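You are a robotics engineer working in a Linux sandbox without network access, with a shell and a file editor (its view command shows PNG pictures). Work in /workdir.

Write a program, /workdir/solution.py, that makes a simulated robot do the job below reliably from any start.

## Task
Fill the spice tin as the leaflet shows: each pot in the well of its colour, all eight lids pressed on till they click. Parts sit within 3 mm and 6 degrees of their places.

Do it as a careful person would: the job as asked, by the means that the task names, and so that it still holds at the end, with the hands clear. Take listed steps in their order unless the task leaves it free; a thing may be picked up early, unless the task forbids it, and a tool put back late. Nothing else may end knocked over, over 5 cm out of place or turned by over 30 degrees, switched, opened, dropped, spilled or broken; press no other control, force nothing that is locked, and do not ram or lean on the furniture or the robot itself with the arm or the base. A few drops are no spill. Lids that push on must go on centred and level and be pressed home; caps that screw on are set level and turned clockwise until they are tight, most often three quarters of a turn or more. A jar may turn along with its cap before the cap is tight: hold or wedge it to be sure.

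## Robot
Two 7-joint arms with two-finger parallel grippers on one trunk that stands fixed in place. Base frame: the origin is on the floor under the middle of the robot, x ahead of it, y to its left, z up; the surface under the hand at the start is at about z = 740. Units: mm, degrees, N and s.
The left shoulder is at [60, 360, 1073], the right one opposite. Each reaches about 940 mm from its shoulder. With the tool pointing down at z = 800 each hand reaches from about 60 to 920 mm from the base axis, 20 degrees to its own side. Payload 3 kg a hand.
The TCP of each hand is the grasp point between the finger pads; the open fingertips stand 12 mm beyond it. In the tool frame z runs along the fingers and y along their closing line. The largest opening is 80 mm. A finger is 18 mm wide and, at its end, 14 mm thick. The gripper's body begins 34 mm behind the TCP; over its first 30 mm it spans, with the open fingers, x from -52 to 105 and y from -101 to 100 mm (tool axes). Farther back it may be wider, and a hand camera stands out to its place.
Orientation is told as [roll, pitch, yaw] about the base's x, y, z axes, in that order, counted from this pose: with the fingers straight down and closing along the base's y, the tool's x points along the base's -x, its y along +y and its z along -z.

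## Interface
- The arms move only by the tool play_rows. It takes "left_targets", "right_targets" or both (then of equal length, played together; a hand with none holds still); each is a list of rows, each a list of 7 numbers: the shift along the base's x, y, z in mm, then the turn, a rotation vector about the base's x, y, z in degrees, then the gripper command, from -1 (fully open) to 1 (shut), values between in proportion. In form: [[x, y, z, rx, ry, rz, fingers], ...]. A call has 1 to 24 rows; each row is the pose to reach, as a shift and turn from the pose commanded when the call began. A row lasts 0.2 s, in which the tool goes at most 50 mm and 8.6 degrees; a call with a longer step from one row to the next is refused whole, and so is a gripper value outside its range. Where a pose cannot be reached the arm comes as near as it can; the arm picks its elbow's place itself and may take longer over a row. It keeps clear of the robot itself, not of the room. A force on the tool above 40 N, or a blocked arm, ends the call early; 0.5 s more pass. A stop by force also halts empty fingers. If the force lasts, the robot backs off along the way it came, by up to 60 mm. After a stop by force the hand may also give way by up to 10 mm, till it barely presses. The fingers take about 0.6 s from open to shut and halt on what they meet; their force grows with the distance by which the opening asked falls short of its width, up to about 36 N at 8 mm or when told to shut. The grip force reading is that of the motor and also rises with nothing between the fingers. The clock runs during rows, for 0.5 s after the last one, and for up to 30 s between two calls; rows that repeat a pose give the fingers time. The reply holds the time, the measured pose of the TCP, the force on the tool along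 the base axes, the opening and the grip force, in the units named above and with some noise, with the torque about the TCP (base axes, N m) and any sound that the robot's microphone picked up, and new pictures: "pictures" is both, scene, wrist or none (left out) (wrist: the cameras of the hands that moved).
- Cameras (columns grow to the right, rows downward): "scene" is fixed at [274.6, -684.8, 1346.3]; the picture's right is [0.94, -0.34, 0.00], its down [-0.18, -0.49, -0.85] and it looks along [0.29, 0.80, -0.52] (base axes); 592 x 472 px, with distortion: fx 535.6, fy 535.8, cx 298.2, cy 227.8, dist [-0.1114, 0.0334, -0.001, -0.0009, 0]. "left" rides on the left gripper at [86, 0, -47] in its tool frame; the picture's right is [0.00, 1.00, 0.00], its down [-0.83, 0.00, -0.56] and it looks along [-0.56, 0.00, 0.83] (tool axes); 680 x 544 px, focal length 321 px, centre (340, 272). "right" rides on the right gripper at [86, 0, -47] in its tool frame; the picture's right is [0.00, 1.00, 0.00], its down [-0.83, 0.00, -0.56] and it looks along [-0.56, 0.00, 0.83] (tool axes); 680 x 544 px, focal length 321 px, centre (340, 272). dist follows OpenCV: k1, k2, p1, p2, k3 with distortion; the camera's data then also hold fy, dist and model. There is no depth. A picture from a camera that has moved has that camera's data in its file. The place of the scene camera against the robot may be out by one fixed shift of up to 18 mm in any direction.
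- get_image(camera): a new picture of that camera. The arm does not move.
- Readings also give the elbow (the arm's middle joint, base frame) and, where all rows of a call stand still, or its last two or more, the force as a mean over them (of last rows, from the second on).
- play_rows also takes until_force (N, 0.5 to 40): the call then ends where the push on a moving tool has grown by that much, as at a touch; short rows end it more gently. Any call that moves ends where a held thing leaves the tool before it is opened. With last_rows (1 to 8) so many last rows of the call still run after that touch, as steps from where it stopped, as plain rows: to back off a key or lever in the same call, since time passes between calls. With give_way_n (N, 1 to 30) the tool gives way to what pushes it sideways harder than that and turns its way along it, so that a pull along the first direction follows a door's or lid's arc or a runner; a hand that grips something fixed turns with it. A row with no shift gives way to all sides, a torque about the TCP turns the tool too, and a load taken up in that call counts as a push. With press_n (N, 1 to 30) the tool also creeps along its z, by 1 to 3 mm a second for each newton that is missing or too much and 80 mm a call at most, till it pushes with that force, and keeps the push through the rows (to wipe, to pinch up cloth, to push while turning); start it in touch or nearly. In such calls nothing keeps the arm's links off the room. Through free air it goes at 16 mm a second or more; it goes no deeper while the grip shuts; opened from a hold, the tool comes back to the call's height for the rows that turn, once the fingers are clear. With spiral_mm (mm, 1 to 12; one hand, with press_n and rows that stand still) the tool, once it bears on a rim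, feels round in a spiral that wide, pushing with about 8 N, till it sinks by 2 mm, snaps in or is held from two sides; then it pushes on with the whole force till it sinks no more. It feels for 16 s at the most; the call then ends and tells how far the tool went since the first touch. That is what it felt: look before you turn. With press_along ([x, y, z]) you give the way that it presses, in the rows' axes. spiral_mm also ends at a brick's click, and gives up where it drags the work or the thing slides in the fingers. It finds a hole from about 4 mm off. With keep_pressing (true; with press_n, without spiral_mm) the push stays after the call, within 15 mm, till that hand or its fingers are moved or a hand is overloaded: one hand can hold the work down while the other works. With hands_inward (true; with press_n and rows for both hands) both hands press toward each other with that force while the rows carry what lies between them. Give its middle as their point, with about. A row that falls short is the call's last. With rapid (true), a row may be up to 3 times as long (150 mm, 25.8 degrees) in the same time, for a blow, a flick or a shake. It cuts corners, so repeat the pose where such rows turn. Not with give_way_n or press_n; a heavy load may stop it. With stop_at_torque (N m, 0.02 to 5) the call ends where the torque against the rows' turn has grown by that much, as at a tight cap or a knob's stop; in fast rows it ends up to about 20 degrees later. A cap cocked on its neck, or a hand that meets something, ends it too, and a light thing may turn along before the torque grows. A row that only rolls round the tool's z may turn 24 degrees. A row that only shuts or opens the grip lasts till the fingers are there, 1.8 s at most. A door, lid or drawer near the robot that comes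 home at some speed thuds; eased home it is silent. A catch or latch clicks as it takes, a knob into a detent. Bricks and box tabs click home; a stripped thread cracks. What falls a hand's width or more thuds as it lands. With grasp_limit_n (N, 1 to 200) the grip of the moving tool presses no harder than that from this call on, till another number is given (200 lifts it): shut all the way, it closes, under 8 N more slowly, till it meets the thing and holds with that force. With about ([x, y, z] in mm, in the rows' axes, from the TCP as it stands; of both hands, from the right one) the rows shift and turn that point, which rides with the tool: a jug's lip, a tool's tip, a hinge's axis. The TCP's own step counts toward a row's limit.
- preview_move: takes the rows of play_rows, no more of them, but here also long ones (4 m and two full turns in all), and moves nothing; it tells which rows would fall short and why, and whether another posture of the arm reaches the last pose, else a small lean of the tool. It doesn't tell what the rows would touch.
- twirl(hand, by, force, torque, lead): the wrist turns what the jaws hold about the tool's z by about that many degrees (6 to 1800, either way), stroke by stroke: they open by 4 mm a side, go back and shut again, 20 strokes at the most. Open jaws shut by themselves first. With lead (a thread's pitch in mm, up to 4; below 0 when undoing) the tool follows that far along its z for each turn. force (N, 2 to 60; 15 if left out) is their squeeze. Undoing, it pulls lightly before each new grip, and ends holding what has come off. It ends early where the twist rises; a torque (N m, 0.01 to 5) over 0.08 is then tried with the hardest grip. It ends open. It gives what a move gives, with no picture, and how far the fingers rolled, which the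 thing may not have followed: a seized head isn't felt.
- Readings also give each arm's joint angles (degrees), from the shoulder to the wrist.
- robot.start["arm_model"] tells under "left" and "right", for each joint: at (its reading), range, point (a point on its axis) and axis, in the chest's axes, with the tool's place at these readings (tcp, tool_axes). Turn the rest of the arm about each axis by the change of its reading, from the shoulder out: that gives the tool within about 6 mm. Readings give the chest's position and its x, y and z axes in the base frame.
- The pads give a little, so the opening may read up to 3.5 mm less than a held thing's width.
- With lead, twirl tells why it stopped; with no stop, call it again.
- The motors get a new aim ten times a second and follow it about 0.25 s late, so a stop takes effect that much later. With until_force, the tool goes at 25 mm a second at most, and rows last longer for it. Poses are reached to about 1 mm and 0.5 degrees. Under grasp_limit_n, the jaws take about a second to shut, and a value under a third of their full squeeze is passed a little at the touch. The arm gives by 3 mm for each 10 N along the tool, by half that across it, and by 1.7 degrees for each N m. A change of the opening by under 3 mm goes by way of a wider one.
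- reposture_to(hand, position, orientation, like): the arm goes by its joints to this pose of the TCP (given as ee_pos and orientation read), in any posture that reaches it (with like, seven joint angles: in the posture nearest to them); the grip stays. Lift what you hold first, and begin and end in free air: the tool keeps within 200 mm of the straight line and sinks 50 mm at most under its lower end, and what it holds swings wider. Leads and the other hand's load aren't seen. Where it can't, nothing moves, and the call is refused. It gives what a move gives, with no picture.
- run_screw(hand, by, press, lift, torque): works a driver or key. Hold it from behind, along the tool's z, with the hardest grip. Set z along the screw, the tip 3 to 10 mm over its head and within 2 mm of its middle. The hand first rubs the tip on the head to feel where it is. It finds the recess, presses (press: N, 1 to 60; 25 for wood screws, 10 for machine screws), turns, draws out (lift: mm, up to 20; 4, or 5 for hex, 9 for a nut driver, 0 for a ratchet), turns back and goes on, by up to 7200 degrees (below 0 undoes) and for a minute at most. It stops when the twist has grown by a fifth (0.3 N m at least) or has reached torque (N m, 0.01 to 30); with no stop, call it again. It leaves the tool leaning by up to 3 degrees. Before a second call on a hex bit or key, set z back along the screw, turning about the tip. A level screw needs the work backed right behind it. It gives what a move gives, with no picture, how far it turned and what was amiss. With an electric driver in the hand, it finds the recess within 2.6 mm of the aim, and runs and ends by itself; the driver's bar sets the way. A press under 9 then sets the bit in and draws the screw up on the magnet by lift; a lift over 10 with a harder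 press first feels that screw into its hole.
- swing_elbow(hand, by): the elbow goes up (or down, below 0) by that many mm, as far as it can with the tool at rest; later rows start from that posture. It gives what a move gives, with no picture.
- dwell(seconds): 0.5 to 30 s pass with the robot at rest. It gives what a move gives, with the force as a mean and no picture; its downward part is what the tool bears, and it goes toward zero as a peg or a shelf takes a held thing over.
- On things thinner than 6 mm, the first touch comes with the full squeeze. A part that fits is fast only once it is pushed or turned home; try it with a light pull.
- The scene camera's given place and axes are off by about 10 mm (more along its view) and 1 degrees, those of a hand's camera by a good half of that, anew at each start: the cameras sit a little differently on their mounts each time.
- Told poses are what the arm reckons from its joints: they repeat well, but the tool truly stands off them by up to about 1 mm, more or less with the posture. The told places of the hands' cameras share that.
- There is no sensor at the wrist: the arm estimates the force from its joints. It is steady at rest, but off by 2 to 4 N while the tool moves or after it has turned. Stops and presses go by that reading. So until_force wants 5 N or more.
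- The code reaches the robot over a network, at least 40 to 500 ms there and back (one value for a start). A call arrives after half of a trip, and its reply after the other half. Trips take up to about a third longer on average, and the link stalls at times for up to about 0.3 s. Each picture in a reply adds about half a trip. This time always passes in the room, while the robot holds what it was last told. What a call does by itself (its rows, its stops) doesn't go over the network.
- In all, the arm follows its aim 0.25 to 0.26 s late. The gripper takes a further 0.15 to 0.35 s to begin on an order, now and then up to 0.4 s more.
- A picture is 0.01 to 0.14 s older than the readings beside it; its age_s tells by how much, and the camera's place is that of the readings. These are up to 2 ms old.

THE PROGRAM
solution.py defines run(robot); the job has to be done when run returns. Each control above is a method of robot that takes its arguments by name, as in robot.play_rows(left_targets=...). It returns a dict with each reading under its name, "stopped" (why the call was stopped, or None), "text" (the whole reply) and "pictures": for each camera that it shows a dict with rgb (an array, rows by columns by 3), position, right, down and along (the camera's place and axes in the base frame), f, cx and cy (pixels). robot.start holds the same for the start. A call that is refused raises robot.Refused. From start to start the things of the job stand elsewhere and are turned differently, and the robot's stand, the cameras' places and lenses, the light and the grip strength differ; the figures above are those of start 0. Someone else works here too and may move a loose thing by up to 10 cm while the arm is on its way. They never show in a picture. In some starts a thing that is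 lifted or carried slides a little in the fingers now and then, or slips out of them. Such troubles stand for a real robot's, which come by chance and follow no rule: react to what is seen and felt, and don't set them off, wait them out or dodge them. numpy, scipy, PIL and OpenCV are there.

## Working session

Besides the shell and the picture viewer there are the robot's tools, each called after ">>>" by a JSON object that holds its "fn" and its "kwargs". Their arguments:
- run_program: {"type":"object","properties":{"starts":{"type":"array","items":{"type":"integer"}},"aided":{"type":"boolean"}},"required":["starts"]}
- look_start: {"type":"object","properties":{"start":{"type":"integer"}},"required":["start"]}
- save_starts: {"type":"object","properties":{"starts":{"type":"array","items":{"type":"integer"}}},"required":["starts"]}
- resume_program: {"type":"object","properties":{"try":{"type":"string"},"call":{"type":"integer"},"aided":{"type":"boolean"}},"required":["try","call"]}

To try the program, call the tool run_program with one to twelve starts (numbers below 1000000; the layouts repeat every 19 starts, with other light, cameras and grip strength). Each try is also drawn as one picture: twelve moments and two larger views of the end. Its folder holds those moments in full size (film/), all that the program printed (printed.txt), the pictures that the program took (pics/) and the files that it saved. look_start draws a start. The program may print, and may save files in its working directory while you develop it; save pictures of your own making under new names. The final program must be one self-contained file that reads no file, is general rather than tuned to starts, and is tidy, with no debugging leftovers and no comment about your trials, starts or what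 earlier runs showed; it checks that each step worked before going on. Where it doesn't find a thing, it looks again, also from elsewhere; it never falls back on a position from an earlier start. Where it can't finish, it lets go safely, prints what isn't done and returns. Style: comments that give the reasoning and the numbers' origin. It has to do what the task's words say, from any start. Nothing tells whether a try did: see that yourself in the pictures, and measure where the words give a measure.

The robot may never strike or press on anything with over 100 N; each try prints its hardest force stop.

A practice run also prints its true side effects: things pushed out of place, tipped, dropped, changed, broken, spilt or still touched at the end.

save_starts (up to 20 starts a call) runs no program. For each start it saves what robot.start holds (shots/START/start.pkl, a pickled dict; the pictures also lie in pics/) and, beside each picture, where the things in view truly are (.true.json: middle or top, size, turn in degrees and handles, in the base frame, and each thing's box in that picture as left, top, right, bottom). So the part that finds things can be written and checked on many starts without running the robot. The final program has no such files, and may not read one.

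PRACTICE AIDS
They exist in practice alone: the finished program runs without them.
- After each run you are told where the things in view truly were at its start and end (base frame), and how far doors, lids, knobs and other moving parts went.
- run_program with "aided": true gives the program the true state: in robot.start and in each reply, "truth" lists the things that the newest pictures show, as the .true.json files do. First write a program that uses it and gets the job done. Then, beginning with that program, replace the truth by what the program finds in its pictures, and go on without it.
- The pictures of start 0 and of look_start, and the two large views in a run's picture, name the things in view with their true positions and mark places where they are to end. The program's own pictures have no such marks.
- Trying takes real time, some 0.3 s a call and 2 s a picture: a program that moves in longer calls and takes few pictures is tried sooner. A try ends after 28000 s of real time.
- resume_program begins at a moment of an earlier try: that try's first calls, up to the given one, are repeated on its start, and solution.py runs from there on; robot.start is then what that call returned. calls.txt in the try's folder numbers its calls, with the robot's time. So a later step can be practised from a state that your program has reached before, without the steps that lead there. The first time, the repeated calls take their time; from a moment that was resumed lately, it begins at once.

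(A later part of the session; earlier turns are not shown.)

```bash
cd /workdir && cat src/c_find.py
```

```text
# ----------------------------------------------------------------------- finding the parts

# Support of true parts is 0.6 to 0.85; that of a part's outline on a look-alike is under 0.6.
CLEAR, LIKELY, FAINT = 0.7, 0.5, 0.35


def ring_centres(view, radius, z):
    """Where the view shows something like a circle of this radius on the level z, and how well."""
    step = 1.0 if radius < 50 else 2.0
    corner = view.camera.p[:2] - 400 * step ** 0.5          # farther off, the view is too slanting
    flat, valid = view.from_above(corner, (int(800 / step ** 0.5),) * 2, z, step)
    field = edge_field(flat) * valid[..., None]
    half = int(radius / step) + 3
    rows, columns = np.mgrid[-half:half + 1, -half:half + 1]
    ring = np.exp(-(np.hypot(rows, columns) - radius / step) ** 2 / 1.5)
    angle = 2 * np.arctan2(rows, columns)
    score = sum(cv2.filter2D(field[..., i], -1, wave(angle) * ring / ring.sum(), borderType=cv2.BORDER_CONSTANT)
                for i, wave in enumerate((np.cos, np.sin)))
    peaks = np.argwhere((score == cv2.dilate(score, np.ones((21, 21)))) & (score > 0.2))
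    return [(score[tuple(peak)], np.r_[corner + step * peak, z]) for peak in peaks]


def explains(thing, eye, centre):
    """Whether a circle seen from the eye about this centre is just one of the thing's own."""
    tubes = thing.shape.tubes
    axis_points = thing.pose.apply(np.linspace(tubes[:, [0, 1, 4]], tubes[:, [0, 1, 5]], 4))
    return np.linalg.norm(np.cross(axis_points - eye, unit(centre - eye)), axis=-1).min() < 9


def nearest_views(views, point, others=(), count=4):
    """The nearest views, those first in which the point's surroundings are free to see."""
    around = point + 20 * towards(np.arange(0, 360, 45))
    return sorted(views, key=lambda view: np.linalg.norm(view.camera.p - point)
                  - 400 * view.shows(around, others).mean())[:count]


def attitudes(yaws, pitches=(0,), rolls=(0,)):
    return Rotation.from_euler("ZYX", grid(yaws, pitches, rolls), degrees=True).as_matrix()


def spun(thing, views, others=(), most=180):
    """The thing turned about its own axis, by so much at the most, to where its outline fits best."""
    if thing.shape.round:
        return thing
    # A measure across the board's edge (12 high, 88 from the bowl) slopes by up to 9 degrees.
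    slopes = (0, -4.5, 4.5, -9, 9) if most == 180 and not thing.shape.large else (0,)
    return best_turn(thing, thing.pose.R @ attitudes(range(-most, most + 1), slopes), views, others)


def settle(thing, views, others=(), tipped=True):
    """The best fit near the thing's pose, and its support: flat on table or board, else leaning."""
    eye, top = views[0].camera.p, thing.shape.tubes[0, 5] * Z
    sight = thing.pose.apply(top) - eye
    results = []
    for level in (TABLE, BOARD):
        foot = eye + sight * (level + top[2] - eye[2]) / sight[2] - top
        flat = fit(thing.at(upright(foot, thing.pose.yaw)), views, others, FLAT)
        results.append((flat, support(flat, views, others)))
    starts = [thing] if max(value for _, value in results) < CLEAR else []
    if tipped and starts:
        # Try it tipped every way about the circle that was seen, nearer and farther as well.
        shifts = grid((-1.5, 0, 1.5), (-1.5, 0, 1.5), range(-9, 10, 3)) @ [X, Y, sight / sight[2]]
        leaning = []
        for tilt, angle in itertools.product((12, 24), range(0, 360, 45)):
            pose = Pose(eye + sight, turn(tilt * towards(angle))) @ upright(-top, thing.pose.yaw)
            leaning.append(best_shift(thing.at(pose), shifts, views, others))
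        starts += sorted(leaning, key=lambda start: -support(start, views, others))[:3]
    for start in starts:
        free = fit(start, views, others)
        results.append((free, support(free, views, others) - 0.04))     # freedom alone gains this much
    return max(results, key=lambda result: result[1])


def unexplained(views, spots, count):
    """The few spots above which the views show the most edges that run in all directions."""
    strengths, spots = [], np.array(spots)
    for view in views:
        field = view.blurred(1.5).field
        size = np.linalg.norm(field, axis=2, keepdims=True)
        mean = cv2.GaussianBlur(np.dstack([size, field]) * size, (0, 0), 16)
        varied = sample(mean[..., 0] - np.hypot(mean[..., 1], mean[..., 2]), view.project(spots + 20 * Z))
        strengths.append(np.where(view.shows(spots + 20 * Z), np.log(varied + 1e-3), np.nan))
    strengths = np.array(strengths) - np.nanmedian(strengths)
    score, best = np.nansum(strengths, 0) / (np.isfinite(strengths).sum(0) + 1), []
    for _ in range(count):
        best.append(spots[score.argmax()])
        score[apart(spots.T, best[-1]) < 40] = -np.inf
    return best


# A round part may lie any way. A measure rests on a face or a side, and its handle may be propped up.
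ANY_WAY = np.concatenate([attitudes(np.arange(0, 360, 15 / max(np.sin(np.radians(tilt)), 0.01)), [tilt])
                          for tilt in range(0, 181, 18)])
MEASURE_WAYS = attitudes(range(0, 360, 5), (0, -20), (0, 84, -84, 180))


def tumbled(shape, spot, shifts, views, others):
    """The best fit of the shape in any attitude, lying on the spot moved by one of the shifts."""
    soft = [view.blurred(2.2 * view.focal / np.linalg.norm(view.camera.p - spot)) for view in views]
    starts = []
    for R in ANY_WAY if shape.round else MEASURE_WAYS:
        foot = np.r_[R[:2, 2] * shape.height / 2, (shape.points @ R[2]).min()]
        starts.append(best_shift(Thing("", shape, Pose(spot - foot, R)), shifts, soft, others))
    starts.sort(key=lambda start: -support(start, soft, others, 300))
    fits = [fit(start, views, others, (5, 5, 2, 8, 8, 8), (7, 5, 3, 2, 1.5)) for start in starts[:12]]
    return max(fits, key=lambda thing: support(thing, views, others, 300) * has_room(thing, others))


def identify(suspect, views, others):
    """The part as close views show it in the suspect's place, or None if there is none."""
    others = nearby(others, suspect.middle, suspect.shape)
    views = nearest_views(views, suspect.middle, others)
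    spot = np.r_[suspect.middle[:2], max(suspect.points[:, 2].min(), TABLE + 8)]
    thing = tumbled(suspect.shape, spot, grid(range(-15, 16, 3), range(-15, 16, 3), range(-8, 9, 4)), views, others)
    if thing.shape is POT:                                      # its two ends differ only by the recess
        overturned = fit(thing.at(thing.pose @ Pose(POT.height * Z, turn(180 * X))), views, others)
        thing = max(thing, overturned, key=lambda guess: support(guess, views, others))
    if not thing.fallen:
        thing = settle(thing, views, others, tipped=False)[0]
    return thing if support(thing, views, others) > 0.45 and has_room(thing, others) else None


def is_gone(thing, views, others):
    """Whether near views have the thing's place in sight, and yet do not show it."""
    views = [view for view in nearest_views(views, thing.middle, others, 3)
             if view.shows(thing.points, others).mean() > 0.7 and np.linalg.norm(view.camera.p - thing.middle) < 400]
    return len(views) > 1 and support(fit(thing, views, others, (2, 2, 1, 1, 1, 2)), views, others) < FAINT


def has_room(thing, others):
    """Whether the thing could really be there, and not in the table or in another part."""
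    return thing.points[:, 2].min() > TABLE - 5 and not any(
        np.linalg.norm(thing.middle - other.middle) < 15 or distance_to(other, thing.points).min() < -7
        for other in others if not other.shape.large)


def nearby(things, point, shape):
    return [thing for thing in things if apart(thing.pose.p, point) < thing.shape.radius + shape.radius + 90]


def search(shapes, views, others=(), farthest=np.inf, levels=((TABLE + BOARD) / 2,)):
    """One thing for each of the shapes, as far as the views show them, none of them an 'other'.

    Each sighting of a shape's main circle is fitted in several views. Clear cases are taken
    at once; the doubtful rest is then also tried tipped, and competes by support.
    """
    wanted, found = list(shapes), []
    sightings = [(value, shape, view.camera.p, centre)
                 for shape in dict.fromkeys(shapes) for view in views for level in levels
                 for value, centre in ring_centres(view, shape.tubes[0, 3], level + shape.tubes[0, 5])]
    sightings.sort(key=lambda sighting: -sighting[0])

    def take(thing):
        taken = any(np.linalg.norm(thing.middle - old.middle) < 22 for old in (*found, *others) if old.shape is not TIN)
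        if thing.shape in wanted and thing.middle[0] < farthest and not taken:
            wanted.remove(thing.shape)
            found.append(thing)

    for tipped in (False, True):
        doubtful = []
        for _, shape, eye, centre in sightings:
            known, tried = [*others, *found], [thing for thing, _ in doubtful if thing.shape is shape]
            if shape not in wanted or len(tried) > 24 or any(explains(old, eye, centre) for old in known):
                continue
            if sum(explains(old, eye, centre) for old in tried) > 1:
                continue
            known = nearby(known, centre, shape)
            near = nearest_views(views, centre, known)
            along_sight = np.outer(range(-12, 13), centre - eye) / (centre - eye)[2]
            thing = best_shift(Thing("", shape, Pose(centre - shape.tubes[0, 5] * Z)), along_sight, near, known)
            thing, value = settle(spun(thing, near, known), near, known, tipped)
            if value > CLEAR:
                take(thing)
            else:
                doubtful.append((thing, value))
    for thing, value in sorted(doubtful, key=lambda result: -result[1]):
        if value > LIKELY:
            take(thing)
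    return found


def simplest(guesses, views, others=()):
    """Of fits with ever more freedom, a later one wins only if it fits clearly better."""
    values = [support(guess, views, others) - 0.07 * rank for rank, guess in enumerate(guesses)]
    return guesses[np.argmax(values)]


def in_the_hand(load, view, others):
    """The load as the view shows it: as it was or slid down, else shifted and swung between the pads."""
    held = load.at(view.hand @ load.pose)
    closing, axis = view.hand.R[:, 1], held.pose.R[:, 2]
    axes = np.c_[np.cross(closing, axis), closing, axis]
    guesses = []
    for shift, swing in ((0, 0), (2, 3), (7, 21)):
        spin = swing * (view.gap > 20)                          # held by its bowl, a measure can turn too
        swung = [view.hand @ Pose(R=turn(angle * Y)) @ load.pose for angle in range(-swing, swing + 1, 3)]
        slides = grid(np.arange(-shift, shift + 0.1, 0.5), [-0.5, 0, 0.5], np.arange(-14, 3, 0.5)) @ axes.T
        starts = [best_shift(load.at(pose), slides, [view], others) for pose in swung]
        start = max((spun(start, [view], others, spin) for start in starts),
                    key=lambda guess: support(guess, [view], others))
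        guesses.append(fit(start, [view], others, (shift, 0.3, 3, 0.3, swing, 3), (6, 4, 3, 2, 2), axes))
    return simplest(guesses, [view], others)


def in_or_askew(due, views, others):
    """The part that the views show where this one is due, in its seat or askew on it, or None."""
    shifts = grid(range(-7, 8), range(-7, 8), np.arange(0, 13, 1.5))
    tilts = [0 * Z, *(7 * towards(np.arange(0, 360, 60))), *(15 * towards(np.arange(0, 360, 45)))]
    askew = []
    for tilt in tilts:
        start = due.at(Pose(due.pose.p, turn(tilt * min(1, 40 / due.shape.radius)) @ due.pose.R))
        askew.append(fit(best_shift(start, shifts, views, others), views, others))
    flat = fit(due, views, others, (2, 2, 0, 0, 0, 2), (6, 4, 3, 2))
    # An empty seat's circles can lend a measure or a tipped pot a support of 0.45.
    blinkered = [view.without(others) for view in views]
    trials = ((flat, FAINT if due.shape.round else LIKELY),
              (max(askew, key=lambda guess: support(guess, blinkered, others)), LIKELY))
    guesses = [guess for guess, least in trials if support(guess, blinkered, others) > least]
    return simplest(guesses, views, others) if guesses else None


def colour_of(points, views, others):
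    """Median red/green, blue/green and brightness (log scale) of the points in the views."""
    colours = [sample(view.image, view.project(points))[view.shows(points, others)] for view in views]
    red, green, blue = np.log(np.median(np.vstack([*colours, (128, 128, 128)]), 0) + 8)
    return np.array([red - green, blue - green, green / 2])


# Mean colour_of each spice and of each well's floor; light and camera change them by about 0.1.
SPICE_COLOURS = {"salt": (0, 0, 2.6), "chilli": (0.8, -0.15, 2.0), "turmeric": (0.3, -1.15, 2.45),
                 "mustard": (0.1, 0, 1.95), "curry leaf": (-0.2, -0.4, 2.2), "dal": (0.25, -0.8, 2.4),
                 "cumin": (0.15, -0.2, 2.15)}
WELL_COLOURS = {"salt": (0, 0, 2.5), "chilli": (0.55, -0.05, 2.05), "turmeric": (0.2, -1.15, 2.3),
                "mustard": (0, 0, 1.8), "curry leaf": (-0.55, -0.55, 2.2), "dal": (0.55, -0.5, 2.1),
                "cumin": (0.2, -0.1, 2.05)}
PATCH = 18 * towards(np.arange(0, 360, 10))         # inside a pot's or well's rim, outside a lid's knob


def name_pots(pots, names, views, others):
    """Give each pot one of the names, so that the spices' colours agree best over all."""
    if not pots:
        return
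    colours = [colour_of(pot.pose.apply(PATCH + 36.5 * Z), nearest_views(views, pot.middle), others) for pot in pots]
    misfit = [[np.sum((colour - SPICE_COLOURS[name]) ** 2) for name in names] for colour in colours]
    for i, j in zip(*linear_sum_assignment(misfit)):
        pots[i].name = names[j]


def turned_by_colour(tin, views, filled=()):
    """The wells' outline repeats every 60 degrees: take the turn at which their colours agree."""
    def misfit(pose):
        total = 0
        for name, at in WELLS.items():
            z, expected = (41, SPICE_COLOURS[name]) if name in filled else (8, WELL_COLOURS[name])
            total += np.sum((colour_of(pose.apply(at + PATCH + z * Z), views, [Thing("", TIN, pose)]) - expected) ** 2)
        return total
    return tin.at(min((tin.pose @ upright((0, 0, 0), yaw) for yaw in range(0, 360, 60)), key=misfit))


class Room:
    """The board, the wall at the table's left end and the leaflet that leans behind the board."""

    SIZE = np.array([335, 850])         # of the board, which lies square to the table

    def __init__(self, views, tin):
        corner, size = np.round(tin.pose.p[:2] - (330, 700)), (560, 1400)
        boardlike = np.zeros(size, np.float32)
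        for view in views:
            flat, valid = view.from_above(corner, size, BOARD)
            warmth = np.ma.array((flat[..., 0] - flat[..., 2]) / (flat[..., 0] + flat[..., 2] + 1), mask=~valid)
            # Grey board lies just in front of the tin, bare wood at the near end of this window.
            grey, wood = np.ma.median(warmth[165:225, 550:850]), np.ma.median(warmth[:70, 450:950])
            share = (warmth - grey) / (wood - grey)
            boardlike += np.ma.clip(1 - 3 * abs(share), -1, 1).filled(0)
        sums = cv2.boxFilter(boardlike, -1, tuple(self.SIZE[::-1]), anchor=(0, 0), borderType=cv2.BORDER_CONSTANT)
        self.middle = corner + np.unravel_index(np.argmax(sums), size) + self.SIZE / 2

    @property
    def far_corner(self):
        return self.middle + self.SIZE / 2

    def edge_pieces(self):
        """Short boxes that cover the board's edge."""
        corners = np.c_[self.middle + self.SIZE / 2 * [(-1, -1), (1, -1), (1, 1), (-1, 1), (-1, -1)], np.zeros(5)]
        posts = np.linspace(corners[:-1], corners[1:], 15)[:, :, None] + (slab(-8, 8, -8, 8, TABLE) + slab(-8, 8, -8, 8, BOARD))
        return np.concatenate([posts[:-1], posts[1:]], 2).reshape(-1, 16, 3)

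    def off_board(self, points):
        """How far outside the board's outline the points are; negative inside."""
        return (abs(np.asarray(points)[..., :2] - self.middle) - self.SIZE / 2).max(-1)

    def clearance(self, points):
        x, y, z = np.moveaxis(points, -1, 0)
        # The leaflet's foot is at least 15 behind the board, and it leans back by 30 degrees.
        # The table, and with it the free room, ends 175 beyond the board.
        back, left = self.far_corner
        return np.minimum.reduce([z - TABLE, np.maximum(z - BOARD, self.off_board(points) - 2),
                                  back + 15 + 0.57 * (z - TABLE) - x, left + 155 - y])
```

```bash
cd /workdir && cat src/d_plan.py src/e_arm.py
```

```text
# ------------------------------------------------------------------------------ planning

SHOULDERS = {"left": np.array([60.0, 360, 1073]), "right": np.array([60.0, -360, 1073])}
SIDES = {"left": 1, "right": -1}
PARKED = {side: np.array([340.0, sign * 370, 1080]) for side, sign in SIDES.items()}
FLANGE = 207.0          # from the TCP up the hand's axis to the level of the wrist
HANDS_APART = 290.0     # nearer to the parked hand than this, the robot holds the other one back
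ROOMY = 12.0            # a clearance beyond which more is no better


def hull_points(corners, spacing):
    """Points on the bottom and the sides of a piece given by its lower and upper rectangle."""
    corners = np.array(corners, float)

    def between(a, b):
        return np.linspace(a, b, int(np.ceil(np.linalg.norm(b - a, axis=-1).max() / spacing)) + 1)
    sides = [between(a, b) for level in between(corners[:4], corners[4:]) for a, b in zip(level, np.roll(level, 1, 0))]
    bottom = between(between(corners[0], corners[1]), between(corners[3], corners[2])).reshape(-1, 3)
    return np.unique(np.vstack([*sides, bottom]), axis=0)


# Palm, cable box, camera, its stalk, back of the hand and last link, each drawn 3 wider and 1 lower than measured.
BODY_PIECES = [slab(-23, 23, -104, 104, 33) + slab(-23, 23, -104, 104, 80),
               slab(25, 55, -21, 21, 44) + slab(25, 55, -21, 21, 83),
               slab(-111, -69, -16, 16, 47) + slab(-111, -69, -16, 16, 82),
               slab(-72, -28, -9, 9, 68) + slab(-72, -28, -9, 9, 69),
               slab(-35, 35, -104, 104, 88) + slab(-35, 35, -104, 104, 100),
               slab(-46, 46, -30, 30, 100) + slab(-52, 52, -30, 30, 200)]
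FINGER_POINTS = np.vstack([hull_points(piece, 5) for piece in finger_pieces(0.01)])
BODY_POINTS = np.vstack([hull_points(piece, 8) for piece in BODY_PIECES])


def hand_points(R, p, gaps):
    """Surface points of the hand for each of many poses and openings."""
    fingers = FINGER_POINTS + np.multiply.outer(gaps / 2, np.sign(FINGER_POINTS) * Y)
    R = np.swapaxes(R, 1, 2)
    return np.concatenate([fingers @ R, BODY_POINTS @ R], 1) + p[:, None]


def distance_to(thing, points, girth=0.0):
    """How far points (or level discs) are from the thing; what is under a standing one counts as inside."""
    x, y, inner, outer, bottom, top = thing.shape.solids.T[:, :, None]
    px, py, pz = thing.pose.local(points).T
    radial = np.hypot(px - x, py - y)
    sideways = np.maximum(radial - outer, inner - radial) - girth
    return np.maximum(np.maximum(sideways, pz - top), (bottom if thing.fallen else -12) - pz).min(0)


def clearance(R, p, gaps, things, room=None):
    """The hand's least distance from the things and the room, for each of many poses."""
    points = hand_points(R, p, gaps)
    least = np.full(len(p), ROOMY)
    if room:
        least = np.minimum(least, room.clearance(points).min(1))
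    ceiling = max(thing.middle[2] + thing.shape.height for thing in things) + ROOMY
    owner, points = np.nonzero(points[..., 2] < ceiling)[0], points[points[..., 2] < ceiling]
    for thing in things:
        span = thing.shape.radius + 2 * ROOMY
        if apart(p.T, thing.middle).min() < span + 130:
            top = thing.shape.height + ROOMY
            near = (points @ thing.pose.R[:, 2] < thing.pose.p @ thing.pose.R[:, 2] + top)
            near[near] = apart(points[near].T, thing.middle) < span
            np.minimum.at(least, owner[near], distance_to(thing, points[near]))
    return least


def wrist_turn(side, yaw, p):
    """The last joint's angle (range -209 to 119) at which the hand has this yaw at this place."""
    return wrap(SIDES[side] * (yaw - heading((p - SHOULDERS[side]).T)) + 45) - 45


def wrist_of(side, flange, axis):
    """The wrist's place, its hinge (pointing left) and the forearm's direction, with the elbow up.

    From the arm model: the wrist is 88 beside the hand's axis, upper arm and forearm span 327
    and 393, and the forearm's own axis runs 12 degrees steeper than its span.
    """
    forearm = SHOULDERS[side] - flange
    left = np.cross(forearm, Z)
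    for _ in range(3):
        hinge = unit(np.cross(forearm, axis))
        hinge *= np.sign(dot(hinge, left))[:, None]
        wrist = flange + 88 * np.cross(axis, hinge)
        stretch = np.linalg.norm(SHOULDERS[side] - wrist, axis=1, keepdims=True)
        back = (SHOULDERS[side] - wrist) / stretch
        bend = np.arccos(np.clip((stretch ** 2 + 393 ** 2 - 327 ** 2) / (2 * 393 * stretch), -1, 1)) + np.radians(12)
        forearm = back * np.cos(bend) + unit(Z - back * back[:, 2:]) * np.sin(bend)
    return wrist, hinge, forearm


def strain(side, R, p, things=()):
    """The cost of many hand poses for one arm: infinite where it cannot take them."""
    axis = R[:, :, 2]
    flange = p + FLANGE * axis
    wrist, hinge, forearm = wrist_of(side, flange, axis)
    stretch = np.linalg.norm(wrist - SHOULDERS[side], axis=1)
    bend = heading((dot(forearm, axis), dot(np.cross(forearm, axis), hinge)))       # its range ends at -33
    possible = (stretch < 715) & (stretch > 240) & (bend > -25) & (axis[:, 2] > 0.2)
    possible &= apart(flange.T, PARKED[side] * (1, -1, 1)) > HANDS_APART
    # The last joint's angle: as paths reckon it, from the hand's yaw, and as it is.
    twist = wrist_turn(side, heading((R[:, 0, 0] + R[:, 1, 1], R[:, 1, 0] - R[:, 0, 1])), p)
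    possible &= abs(twist + 45) < 170
    twist += wrap(SIDES[side] * heading((dot(hinge, R[:, :, 1]), dot(hinge, R[:, :, 0]))) - twist)
    possible &= abs(twist + 45) < 146
    # The wrist's housing is a drum, 55 in radius at the most, that stands out by 110 toward the robot's middle.
    for out, radius in ((0, 62), (55, 62), (110, 50)):
        underside = wrist - SIDES[side] * out * hinge - radius * Z
        possible &= underside[:, 2] > BOARD + 20
        for thing in things:
            possible &= distance_to(thing, underside, girth=radius * (not thing.fallen)) > 0
    # A steep lean has to bend away from the forearm; sideways or back, it flips the wrist over.
    steep = np.maximum(np.degrees(np.arccos(axis[:, 2].clip(-1, 1))) - 35, 0) / 10
    awkward = 8 * (1 - dot(hinge, unit(np.cross(forearm, Z))) ** 2) + (np.maximum(30 - bend, 0) / 10) ** 2
    return np.where(possible, (np.maximum(stretch - 690, 0) / 14) ** 2 + (twist / 150) ** 2 + steep * awkward, np.inf)


class Grasps:
    """Ways to hold a part, as arrays: the hand's pose in its frame, width, the hand's lean, cost."""

    def __init__(self, rows):
        self.R, self.p, self.width, self.lean, self.cost = (np.array(column, float) for column in zip(*rows))

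    def clear_of(self, thing):
        """Those in which nothing but the pads comes near the thing."""
        fits = clearance(thing.pose.R @ self.R, thing.pose.apply(self.p), self.width + 4, [thing]) > 1.2
        return Grasps(itertools.compress(zip(self.R, self.p, self.width, self.lean, self.cost), fits))

    def pose(self, i):
        return Pose(self.p[i], self.R[i])


def standing_grasps(shape, *holds):
    """The ways to hold a part that stands.

    A hold is (point between the pads, lowest level for the fingertips, width, turns of the hand
    about the part's axis, greatest lean, reluctance). The hand leans only about its closing
    line, so that the pads stay flat on the part.
    """
    rows = []
    for point, lowest, width, spins, most, reluctance in holds:
        for lean, spin in itertools.product(range(-most, most + 1, 5), spins):
            R, a = turn(spin * Z) @ turn(lean * Y), np.radians(abs(lean))
            p = point + R[:, 2] * (FINGERTIP + (lowest - point[2] + 9 * np.sin(a)) / np.cos(a))
            blind = (min(lean + 10, 0) / 8) ** 2                # leaning back, the camera sees parts edge-on
            rows.append((R, p, width, lean, reluctance + abs(lean) / 9 + (lean / 20) ** 2 + blind))
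    return Grasps(rows).clear_of(Thing("", shape, Pose()))


ALL_ROUND = range(0, 360, 4)


def measure_grasps(shape):
    """By the handle if possible, else by the bowl, above the 4 mm ring that it goes into."""
    top, radius = shape.height, shape.tubes[0, 3]
    return standing_grasps(shape, ((0, 0, top - 1), 5.5, 2 * radius, ALL_ROUND, 45, 3),
                           *[((x, 0, top - 1), top - 7, 10.7, (0, 180), 35, x / 50) for x in (36, 48, 60, 76)])


GRASPS = {POT: standing_grasps(POT, ((0, 0, 32), 25, 50, ALL_ROUND, 25, 0), ((0, 0, 35), 31, 50, ALL_ROUND, 0, 6)),
          POT_LID: standing_grasps(POT_LID, ((0, 0, 21.5), 11, 17, ALL_ROUND, 25, 0)),
          PLATE: standing_grasps(PLATE, ((0, 0, 18), 6, 22, ALL_ROUND, 20, 0)),
          BIG_LID: standing_grasps(BIG_LID, ((0, 0, 42), 31, 30, ALL_ROUND, 20, 0)),
          PURPLE: measure_grasps(PURPLE), STEEL: measure_grasps(STEEL)}
WIDE, NARROW = 18.0, 5.0        # how much wider than the part the fingers open: at ease, and when cramped


# The round body of each part that can fall over: diameter, height, and the level to grip across.
BODIES = {POT: (50, 38, 22), POT_LID: (55, 8.5, 4.5), PURPLE: (40, 15, 9), STEEL: (28, 11, 6)}
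RELEASE_LEANS = np.arange(-50, 66, 5)
RELEASES = turn(np.outer(RELEASE_LEANS, Y))


def release_costs(shape, R, p):
    """For many grasps and each of the RELEASES: how far from standing the part is, and the TCP's height."""
    up = RELEASES[:, 2] @ np.swapaxes(R, 1, 2)                  # in the part's frame
    heights = up @ shape.points[::3].T - up @ p[:, :, None]
    level = np.maximum(-heights.min(2), 3 - (np.r_[FINGER_POINTS, BODY_POINTS] @ RELEASES[:, 2].T).min(0))
    tilt = np.degrees(np.arccos(up[..., 2].clip(-1, 1)))
    return (tilt / 20) ** 2 + (RELEASE_LEANS / 40) ** 2 + (level + heights.mean(2)) / 4, level


def fallen_grasps(thing):
    """Ways to hold a fallen part, across its body or by its two faces; cheap ones let it be stood up."""
    diameter, height, level = BODIES[thing.shape]
    vertical, rows = thing.pose.R[2], []
    for closing in (*towards(heading(vertical) + np.arange(0, 360, 10)), Z, -Z):
        if abs(closing @ vertical) < 0.4:                       # steeper, the palm would meet the table
            up = unit(vertical - (closing @ vertical) * closing)
            point, width = (height / 2 * Z + (diameter / 2 - 10) * up, height) if closing[2] else (level * Z, diameter)
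            for lean in range(-50, 51, 5):
                R = np.c_[np.cross(closing, up), closing, up] @ turn(lean * Y)
                most = 1 / np.max(abs(up @ R) / (6.5, 1, 10.3))  # the point has to stay on the pads
                rows += [(R, point + rise * up, width, lean, rise / 3 + (lean / 35) ** 2) for rise in (3, 7, most)]
    grasps = Grasps(rows).clear_of(thing)
    grasps.cost += release_costs(thing.shape, grasps.R, grasps.p)[0].min(1)
    return grasps


def pot_drop(lean):
    """The palm would meet the tin's rim: a pot is let go this high, already inside its well's ring."""
    return 5.5 + 0.32 * abs(lean)


def costs(R, p, gaps, things, room):
    """For each arm, the cost of many hand poses: strain, and nearness to anything."""
    by_side = {side: strain(side, R, p, things) for side in SIDES}
    usable = np.isfinite(np.minimum(*by_side.values()))
    nearness = np.full(len(p), np.inf)
    if usable.any():
        free = clearance(R[usable], p[usable], gaps[usable], things, room)
        nearness[usable] = np.where(free > 0.8, 8 / np.maximum(free, 0.8), np.inf)
    return {side: value + nearness for side, value in by_side.items()}


def grasp_costs(thing, things, room, in_well=False, grasps=None):
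    """The costs of all grasps of the thing where it is."""
    grasps = grasps or GRASPS[thing.shape]
    p = thing.pose.apply(grasps.p) + in_well * np.outer(pot_drop(grasps.lean), Z)
    return costs(thing.pose.R @ grasps.R, p, grasps.width + NARROW, things, room)


def best_carry(shape, here, there):
    """The cheapest (cost, side, grasp) that serves at both ends; a round part may end at any turn."""
    grasps, options = GRASPS[shape], []
    for side in SIDES:
        arrival = there[side].copy()
        if shape.round:
            for lean in np.unique(grasps.lean):
                arrival[grasps.lean == lean] = arrival[grasps.lean == lean].min()
        total = here[side] + arrival + grasps.cost
        options.append((total.min(), side, total.argmin()))
    return min(options)


# -------------------------------------------------------------------------------- motion

TRAVEL_LEVEL = BOARD + RIM + 14         # hand and load stay above this on their way


class Setback(Exception):
    """A step did not work out; the job can go on after a fresh look."""


class Arm:
    def __init__(self, robot, side, readings):
        self.robot, self.side, self.readings = robot, side, readings    # both arms share the readings
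        self.mount = NOMINAL_MOUNT
        self.opening = 80.0             # as commanded
        self.load = None                # the held thing, with its pose in the hand
        self.give = np.zeros(3)         # how far a press has left the hand behind its command
        self.clicked = False

    @property
    def pose(self):
        angles = self.readings[self.side + "_orientation"]
        return Pose(self.readings[self.side + "_ee_pos"], Rotation.from_euler("xyz", angles, degrees=True).as_matrix())

    @property
    def gap(self):
        return self.readings[self.side + "_finger_gap"]

    def call(self, control, **arguments):
        self.readings.update(getattr(self.robot, control)(**arguments))
        self.clicked |= "snap" in self.readings["text"]
        if self.load and (self.gap < 2 or "left the tool" in self.readings["text"]):
            self.load = None
            raise Setback("it slipped out of the fingers")

    def look(self):
        self.call("get_image", camera=self.side)
        return View(self.readings["pictures"][self.side], self.pose.p, self.gap, self.mount)

    def play(self, poses, **options):
        """One call of rows. They count from the measured pose, which also takes out any sag."""
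        start, self.give = self.pose.shifted(self.give), np.zeros(3)
        rows = [[*map(float, np.r_[pose.p - start.p, turn_vector(pose.R @ start.R.T)]), 1 - self.opening / 40]
                for pose in poses]
        try:
            self.call("play_rows", **{self.side + "_targets": rows}, **options)
        except self.robot.Refused as refusal:
            raise Setback(f"a move was refused ({refusal})") from refusal

    def set_opening(self, opening):
        self.opening = float(min(opening, 80))
        self.play([self.pose] * 2)

    def path(self, start, end, step=None):
        """Rows on the straight line, turning the way that the last joint has room for."""
        def angles(pose):
            yaw = heading(pose.p - SHOULDERS[self.side]) + SIDES[self.side] * wrist_turn(self.side, pose.yaw, pose.p)
            return np.r_[turn_vector(pose.R @ turn(-yaw * Z))[:2], yaw]
        first, last, step = angles(start), angles(end), step or (25 if self.load else 36)
        count = int(max(np.linalg.norm(end.p - start.p) / step, np.linalg.norm(last - first) / 7)) + 1
        return [Pose(p, turn(a * (1, 1, 0)) @ turn(a * Z))
                for p, a in zip(np.linspace(start.p, end.p, count + 1), np.linspace(first, last, count + 1))][1:]

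    def move(self, pose):
        self.follow(self.path(self.pose, pose))

    def follow(self, rows):
        """Through free air, where nothing should stop the arm."""
        for i in range(0, len(rows), 12):
            self.play(rows[i:i + 12] + rows[-1:] * (i + 12 >= len(rows)))
            if self.readings["stopped"]:
                raise Setback(f"the {self.side} arm was stopped ({self.readings['stopped']})")
            if len(rows) > 4:
                self.keep_elbow_up()
        if np.linalg.norm(self.pose.p - rows[-1].p) > 5:
            raise Setback(f"the {self.side} arm fell short")

    def keep_elbow_up(self):
        """Left to itself the elbow drifts sideways, where it could meet the wall."""
        shoulder = SHOULDERS[self.side]
        sideways = towards(heading(self.pose.apply(FLANGE * Z) - shoulder) + 90)
        if abs((self.readings[self.side + "_elbow"] - shoulder) @ sideways) > 55:
            with contextlib.suppress(self.robot.Refused):
                self.call("swing_elbow", hand=self.side, by=150)

    def over(self, pose):
        """The pose raised, if need be, until hand and load are above the tin."""
        low = hand_points(pose.R[None], pose.p[None], np.array([max(self.gap, self.opening)]))[..., 2].min()
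        if self.load:                   # it may have swung in the fingers, by up to 20 degrees
            low = min(low, pose.apply(self.load.points)[:, 2].min() - self.load.shape.radius / 3)
        return pose.shifted(max(TRAVEL_LEVEL - low, 0) * Z)

    def travel(self, pose):
        """Straight up, then across to above the pose."""
        start = self.over(self.pose)
        self.follow(self.path(self.pose, start) + [self.over(row) for row in self.path(start, self.over(pose))])

    def feel_to(self, pose, force=8, step=5):
        """Go slowly toward the pose and stop at a touch; return how much of the way is left."""
        way = np.linalg.norm(pose.p - self.pose.p)
        self.play(self.path(self.pose, pose, max(step, way / 23)), until_force=force)
        rest = pose.p - self.pose.p
        if not self.readings["stopped"] and 1.5 < np.linalg.norm(rest) < 20:
            self.give = rest
        return np.linalg.norm(rest)

    def let_go(self):
        """Open just enough, rise, and return what was held, with its pose in the room."""
        thing, self.load = self.load.at(self.pose @ self.load.pose), None
        self.set_opening(self.gap + NARROW)
        self.move(self.over(self.pose.shifted(75 * Z)))
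        return thing

    @property
    def flipped(self):
        """Whether a steep lean has turned the forearm over, which the planner does not reckon with."""
        return abs(self.readings[self.side + "_joint angles"][4]) > 100

    def park(self):
        if np.linalg.norm(self.pose.p - PARKED[self.side]) > 10:
            self.travel(Pose(PARKED[self.side]))
        if self.flipped:
            with contextlib.suppress(self.robot.Refused):
                self.call("reposture_to", hand=self.side, position=PARKED[self.side].tolist(),
                          orientation=[0, 0, 0], like=[0, -45, 0, 160, 0, 60, 0])
```

```bash
cd /workdir && sed -n 1,330p src/f_job.py
```

```text
# ------------------------------------------------------------------------------- the job

# A lid's skirt, and the force with which it is pressed: they were heard to click at 5 and 13 N.
PRESSES = {POT_LID: (6, 14), BIG_LID: (10, 23)}


class Slot:
    """A place for a thing of this name, in the tin or on the part in another slot."""

    def __init__(self, name, shape, at, on=None, label=None):
        self.name, self.shape, self.at, self.on, self.label = name, shape, np.array(at), on, label or name
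        self.filled = False

    @property
    def seat(self):
        """The part's pose in the tin's frame."""
        return self.on.seat.shifted(self.at) if self.on else Pose(self.at)


class Job:
    def __init__(self, robot):
        readings = dict(robot.start)
        self.arms = {side: Arm(robot, side, readings) for side in SIDES}
        self.arm = self.arms["left"]    # the one at work
        self.tin = self.room = None
        self.scans = itertools.count()
        self.slid = np.zeros(3)         # how far the tin has been slid out of the way
        self.loose = []                 # the parts found so far that are neither held nor in their slots
        self.pots = [Slot(name, POT, at + WELL_FLOOR * Z, label=name + " pot") for name, at in WELLS.items()]
        self.lids = [Slot("pot lid", POT_LID, LID_SEAT * Z, pot, pot.label + "'s lid") for pot in self.pots]
        self.plate = Slot("inner plate", PLATE, LEDGE * Z)
        self.measures = [Slot("purple measure", PURPLE, (*PURPLE_RING, PLATE_TOP), self.plate),
                         Slot("steel measure", STEEL, (*STEEL_RING, PLATE_TOP), self.plate)]
        self.big_lid = Slot("big lid", BIG_LID, BIG_LID_SEAT * Z)
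        self.slots = [*self.pots, *self.lids, self.plate, *self.measures, self.big_lid]

    # What is where

    def part_in(self, slot):
        return Thing(slot.name, slot.shape, self.tin.pose @ slot.seat)

    def seated(self):
        return [self.part_in(slot) for slot in self.slots if slot.filled]

    def others(self, thing=None):
        return [other for other in (self.tin, *self.seated(), *self.loose) if other is not thing]

    def use(self, side):
        """That arm, with the other one out of its way."""
        for arm in self.arms.values():
            if arm.side != side or arm.flipped:
                arm.park()
        self.arm = self.arms[side]
        return self.arm

    # Looking

    def get_bearings(self):
        """Calibrate both cameras and find tin and board, from high above the table's near edge."""
        views = []
        for spread in (0, 60):
            for side, sign in SIDES.items():
                arm, own = self.use(side), []
                arm.set_opening(80)
                for x, y, z, pitch in ((500, 300, 1120, 10), (560, 240, 1080, 22), (560, 100, 1100, 5)):
                    arm.travel(Pose((x + spread, sign * (y - spread), z), turn(pitch * Y)))
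                    own.append(arm.look())
                self.calibrate(arm, own)
                views += own
            for tin in search([TIN], views):
                self.tin = Thing("tin", TIN, turned_by_colour(tin, nearest_views(views, tin.middle)).pose)
                self.room = Room(views, tin)
                return views
        raise Setback("the tin is not to be seen")

    def calibrate(self, arm, views):
        mount, value = find_mount(views)
        if value < LIKELY:
            raise Setback(f"the {arm.side} camera does not show its fingers")
        arm.mount = mount
        for view in views:
            view.set_mount(mount)

    def scan(self, points, times, views=()):
        """Take pictures until each point is in so many of them, counting the given ones."""
        def sees(view):
            sight = view.camera.p - points
            return view.shows(points, [self.tin]) & (np.linalg.norm(sight, axis=1) < np.minimum(430, 1.5 * sight[:, 2]))

        lacking = np.full(len(points), times) - sum(sees(view) for view in views)
        offset = 25 * towards(137 * next(self.scans))           # no two scans look from the same places
        poses = [Pose(offset + (x, y, 990), turn(yaw * Z) @ turn(pitch * Y))
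                 for x in range(480, 841, 60) for y in self.room.middle[1] + np.arange(-420, 421, 70)
                 for yaw, pitch in ((0, 20), (0, 0), (0, -15), (-75, 0), (75, 0))]
        R, p = np.array([pose.R for pose in poses]), np.array([pose.p for pose in poses])
        options = []
        for side, cost in costs(R, p, np.full(len(p), 80), [self.tin], self.room).items():
            arm = self.arms[side]
            arm.set_opening(80)
            trial = arm.look()
            for i in np.flatnonzero(cost < 2):
                trial.camera = poses[i] @ arm.mount
                options.append((side, poses[i], sees(trial)))
        chosen = []
        while options:
            side, pose, seen = max(options, key=lambda option: lacking.clip(0) @ option[2] / (1 + abs(option[1].yaw) / 300))
            if lacking.clip(0) @ seen < 0.015 * len(points):
                break
            chosen.append((side, pose))
            lacking -= seen
            options = [option for option in options if apart(option[1].p, pose.p) > 1]
        fresh = []
        for side, pose in sorted(chosen, key=lambda entry: (entry[0], entry[1].p[1])):
            self.use(side).travel(pose)
            fresh.append(self.arms[side].look())
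        return [*views, *fresh]

    def table_points(self):
        (x, y), (half_x, half_y) = self.room.middle, self.room.SIZE / 2
        return grid(np.arange(x - half_x - 100, x + half_x + 10, 30),
                    np.arange(y - half_y - 80, y + half_y + 90, 30), [BOARD + 15])

    def missing(self):
        """The empty slots for which no part is known."""
        spare, slots = [thing.name for thing in self.loose], []
        for slot in self.slots:
            if not slot.filled:
                if slot.name in spare:
                    spare.remove(slot.name)
                else:
                    slots.append(slot)
        return slots

    def standing(self, views, **options):
        """The missing parts that the views show about upright: large ones first, as they bear small circles."""
        leaflet = self.room.far_corner[0] + 12                  # its drawings can pass for parts
        for large in (True, False):
            shapes = [slot.shape for slot in self.missing() if slot.shape.large == large]
            yield from search(shapes, views, self.others(), leaflet, **options)

    def blinkered(self, views):
        return [view.without(self.others(), self.room.edge_pieces()) for view in views]

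    def suspects(self, views, area):
        """What may be a missing part: standing on the table, on other things, or lying any way."""
        yield from self.standing(views)
        yield from self.standing(views, levels=BOARD + np.array([18, 42, 66, 90]))
        shapes = [shape for shape in BODIES if any(slot.shape is shape for slot in self.missing())]
        if not shapes:
            return
        views, guesses = self.blinkered(views), []
        spots = (area[:, None] * (1, 1, 0) + grid((-10, 0, 10), (-10, 0, 10), [TABLE])).reshape(-1, 3)
        spots = spots[apart(spots.T, self.tin.pose.p) > TIN.radius + 10]
        plain = [view.without([], [thing.points for thing in self.loose if thing.shape.radius < 30]) for view in views]
        floors = {self.tin.pose.p[2] + WELL_FLOOR, *(thing.points[:, 2].max().round() - 10 for thing in self.seated())}
        in_tin = [(*self.tin.pose.apply(0.8 * at)[:2], z) for at in WELLS.values() for z in sorted(floors)[-2:]]
        for spot, shape in itertools.product(np.array(unexplained(plain, spots, 6) + in_tin), shapes):
            others = nearby(self.others(), spot, shape)
            if apart(area.T, spot).min() < 40:
                near = nearest_views(views, spot + 20 * Z, others)
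                guess = tumbled(shape, spot, grid(range(-28, 29, 4), range(-28, 29, 4), (0, 12)), near, others)
                guesses.append((support(guess, near, others), guess))
        guesses.sort(key=lambda entry: -entry[0])
        yield from (guess for value, guess in guesses[:4] if value > FAINT)

    def views_round(self, thing):
        """Close, slanting views of the thing from both of its ends and both sides, as far as the arms reach."""
        views, swerves = [], np.arange(-40, 41, 10)
        for angle in sorted(wrap(heading(thing.pose.R[:, 2]) + np.arange(0, 360, 90))):
            R, p = attitudes(angle + swerves), thing.middle - 40 * towards(angle + swerves)
            p[:, 2] = max(thing.middle[2] + 75, TRAVEL_LEVEL + FINGERTIP)
            cost, side, i = min((cost + abs(swerves[i]) / 8 + 3 * (side != self.arm.side), side, i)
                                for side, table in costs(R, p, np.full(len(p), 80), self.others(), self.room).items()
                                for i, cost in enumerate(table))
            if cost < np.inf:
                self.use(side).travel(Pose(p[i], R[i]))
                views.append(self.arm.look())
        return views

    def add(self, thing):
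        thing.name = next(slot.name for slot in self.missing() if slot.shape is thing.shape)
        self.loose.append(thing)

    def name_new_pots(self, old, views):
        names = {thing.name for thing in (*old, *self.seated())}
        name_pots([thing for thing in self.loose if thing.shape is POT and thing not in old],
                  [name for name in WELLS if name not in names], views, self.others())

    def search_area(self, area):
        """Scan the area, forget what is no longer there, and look closely at whatever may be a missing part."""
        views, close = self.scan(area, 3), []
        self.loose = [thing for thing in self.loose if not is_gone(thing, views, self.others(thing))]
        old = list(self.loose)
        for thing in self.suspects(views, area):
            if any(slot.shape is thing.shape for slot in self.missing()):
                if not thing.shape.large:
                    close += self.views_round(thing)
                    thing = identify(thing, self.blinkered(views + close), self.others())
                if thing:
                    self.add(thing)
        self.name_new_pots(old, views + close)

    def find_missing(self, near=None):
        """Search round where something was last; failing that, the whole table."""
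        points = self.table_points()
        for area in ([] if near is None else [points[apart(points.T, near) < 170]]) + [points]:
            if self.missing() and len(area):
                self.search_area(area)

    def filled_tin(self):
        """The tin with all that sits in it, as one thing."""
        def gathered(kind):
            return np.vstack([getattr(TIN, kind)] + [getattr(slot.shape, kind) + tube(0, *slot.seat.p[[2, 2]], 0, slot.seat.p)
                                                     for slot in self.slots if slot.filled])
        return Thing("tin", Shape(gathered("tubes"), gathered("blocks")), self.tin.pose)

    def track_tin(self, views, others=()):
        """Bring the tin's pose up to date; say whether it was seen about where it was."""
        views = nearest_views(views, self.tin.middle, count=3)
        seen = fit(self.filled_tin(), views, others, (5, 5, 0.5, 0, 0, 5), widths=(7, 5, 3, 2, 1.5, 1.5))
        if support(seen, views, others) < 0.3:
            return False
        self.tin.pose = seen.pose
        return True

    def views_of_tin(self, side=None):
        """Two close views of the tin, by the arm at work unless the other one is much nearer."""
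        side = side or min(SIDES, key=lambda s: apart(self.tin.pose.p, SHOULDERS[s]) - 100 * (s == self.arm.side))
        arm, views = self.use(side), []
        out = heading(self.tin.pose.p - SHOULDERS[side])
        back = max(30, apart(self.tin.pose.p, SHOULDERS[side]) - 770)
        arm.set_opening(80)
        for yaw in (-35, 35):
            arm.travel(upright(self.tin.pose.p - back * towards(out) + 190 * Z, out + yaw))
            views.append(arm.look())
        return views

    def locate_tin(self, views):
        """Track the tin in these views; if it has been moved, seek its wall and then its turn."""
        covered = any(thing.shape.large and apart(thing.pose.p, self.tin.pose.p) < 100 for thing in self.loose)
        if self.track_tin(views, self.loose) or covered:
            return
        points = self.table_points()
        views = self.scan(points[apart(points.T, self.tin.pose.p) < 200], 2, views)
        for wall in search([TIN_WALL], views, self.loose):
            views = nearest_views(views, wall.middle)
            tin = spun(self.filled_tin().at(upright(wall.pose.p)), views)
            if not self.plate.filled:
                tin = turned_by_colour(tin, views, [slot.name for slot in self.pots if slot.filled])
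            self.tin.pose = tin.pose
        if not self.track_tin(views, self.loose):
            raise Setback("the tin is not to be seen")

    def recheck(self, thing, views):
        """Refine a loose thing's pose in close views."""
        others, steps = self.others(thing), np.arange(-6, 6.1, 0.75)
        seen = best_shift(thing, grid(steps, steps, [0]), views, others)
        if not thing.shape.round:
            seen = best_turn(seen, attitudes(np.arange(-24, 24, 0.4)) @ seen.pose.R, views, others)
        seen = fit(seen, views, others, FLAT if thing.pose.tilt < 0.1 else (3, 3, 0.2, 0.5, 0.5, 3))
        if support(seen, views, others) < FAINT:
            raise Setback("it is not where it was")
        thing.pose = seen.pose

    def check_load(self):
        """Find the load's pose in the hand from a new picture; return both."""
        arm, view = self.arm, self.arm.look()
        held = in_the_hand(arm.load, view, [self.tin])
        arm.load.pose = view.hand.inverse() @ held.pose
        return view, held

    def part_at(self, slot, views):
        """The part that the views show in or on the slot, or None."""
        self.track_tin(views, [self.part_in(slot)])
        return in_or_askew(self.part_in(slot), views, [self.tin, *self.seated()])

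    def accept(self, thing, slot):
        """Mark the slot as filled if the thing sits in it within the task's 3 mm and 6 degrees."""
        due = self.part_in(slot)
        offset = due.pose.inverse() @ thing.pose
        if np.linalg.norm(thing.middle - due.middle) < 3 and offset.tilt < 6 and (slot.shape.round or abs(offset.yaw) < 6):
            slot.at = slot.at + offset.p * (1, 1, 0)
            slot.filled = True

    # Planning

    def plan(self, thing, slot):
        """The arm, the grasp and, if the slot cannot be served from where the thing is, a stopover."""
        others = self.others(thing)
        here = grasp_costs(thing, others, self.room)
        there = grasp_costs(thing.at(self.tin.pose @ slot.seat), others, self.room, thing.shape is POT)
        cost, side, grasp = best_carry(thing.shape, here, there)
        best = cost, side, grasp, None
        if cost > 10 and all(min(table.min() for table in end.values()) < np.inf for end in (here, there)):
            for pose in self.stopovers(thing)[:10]:
                between = grasp_costs(thing.at(pose), others, self.room)
                first, side, grasp = best_carry(thing.shape, here, between)
                cost = max(first, best_carry(thing.shape, between, there)[0]) + 4
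                if cost < best[0]:
                    best = cost, side, grasp, pose
        return best

    def stopovers(self, thing, side=None):
        """A few free, level places for the thing, the handiest first: for both arms, or close to the one."""
        sides, handy = ([side], 480) if side else (SIDES, 680)
        footprint = thing.shape.points[::5] * (1, 1, 0)
        others = [other for other in (self.tin, *self.loose) if other is not thing]
        yaws = (thing.pose.yaw,) if thing.shape.round else range(0, 360, 45)
        options = []
        for x, y, yaw in itertools.product(range(420, 760, 20), range(-300, 451, 25), yaws):
            pose = upright((x, y, BOARD), yaw)
            outside = self.room.off_board(pose.apply(footprint))
            if outside.max() > -6:                              # not wholly on the board
                if outside.min() < 20 or outside.max() > 190:   # across its edge, or the table's
                    continue
                pose = pose.at_height(TABLE)
            free = min(distance_to(other, pose.apply(footprint)).min() for other in others)
            if free > 15 and min(apart(pose.p, PARKED[s] * (1, -1, 1)) for s in sides) > HANDS_APART + 10:
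                reach = max(apart(pose.p, SHOULDERS[s]) for s in sides)
                options.append((max(reach - handy, 0) - 2 * min(free, 100) + 0.1 * apart(pose.p, thing.pose.p), pose))
        places = []
        for _, pose in sorted(options, key=lambda option: option[0]):
            if all(apart(pose.p, old.p) > 100 or abs(wrap(pose.yaw - old.yaw)) > 1 for old in places):
                places.append(pose)
        return places[:30]

    # Handling
```

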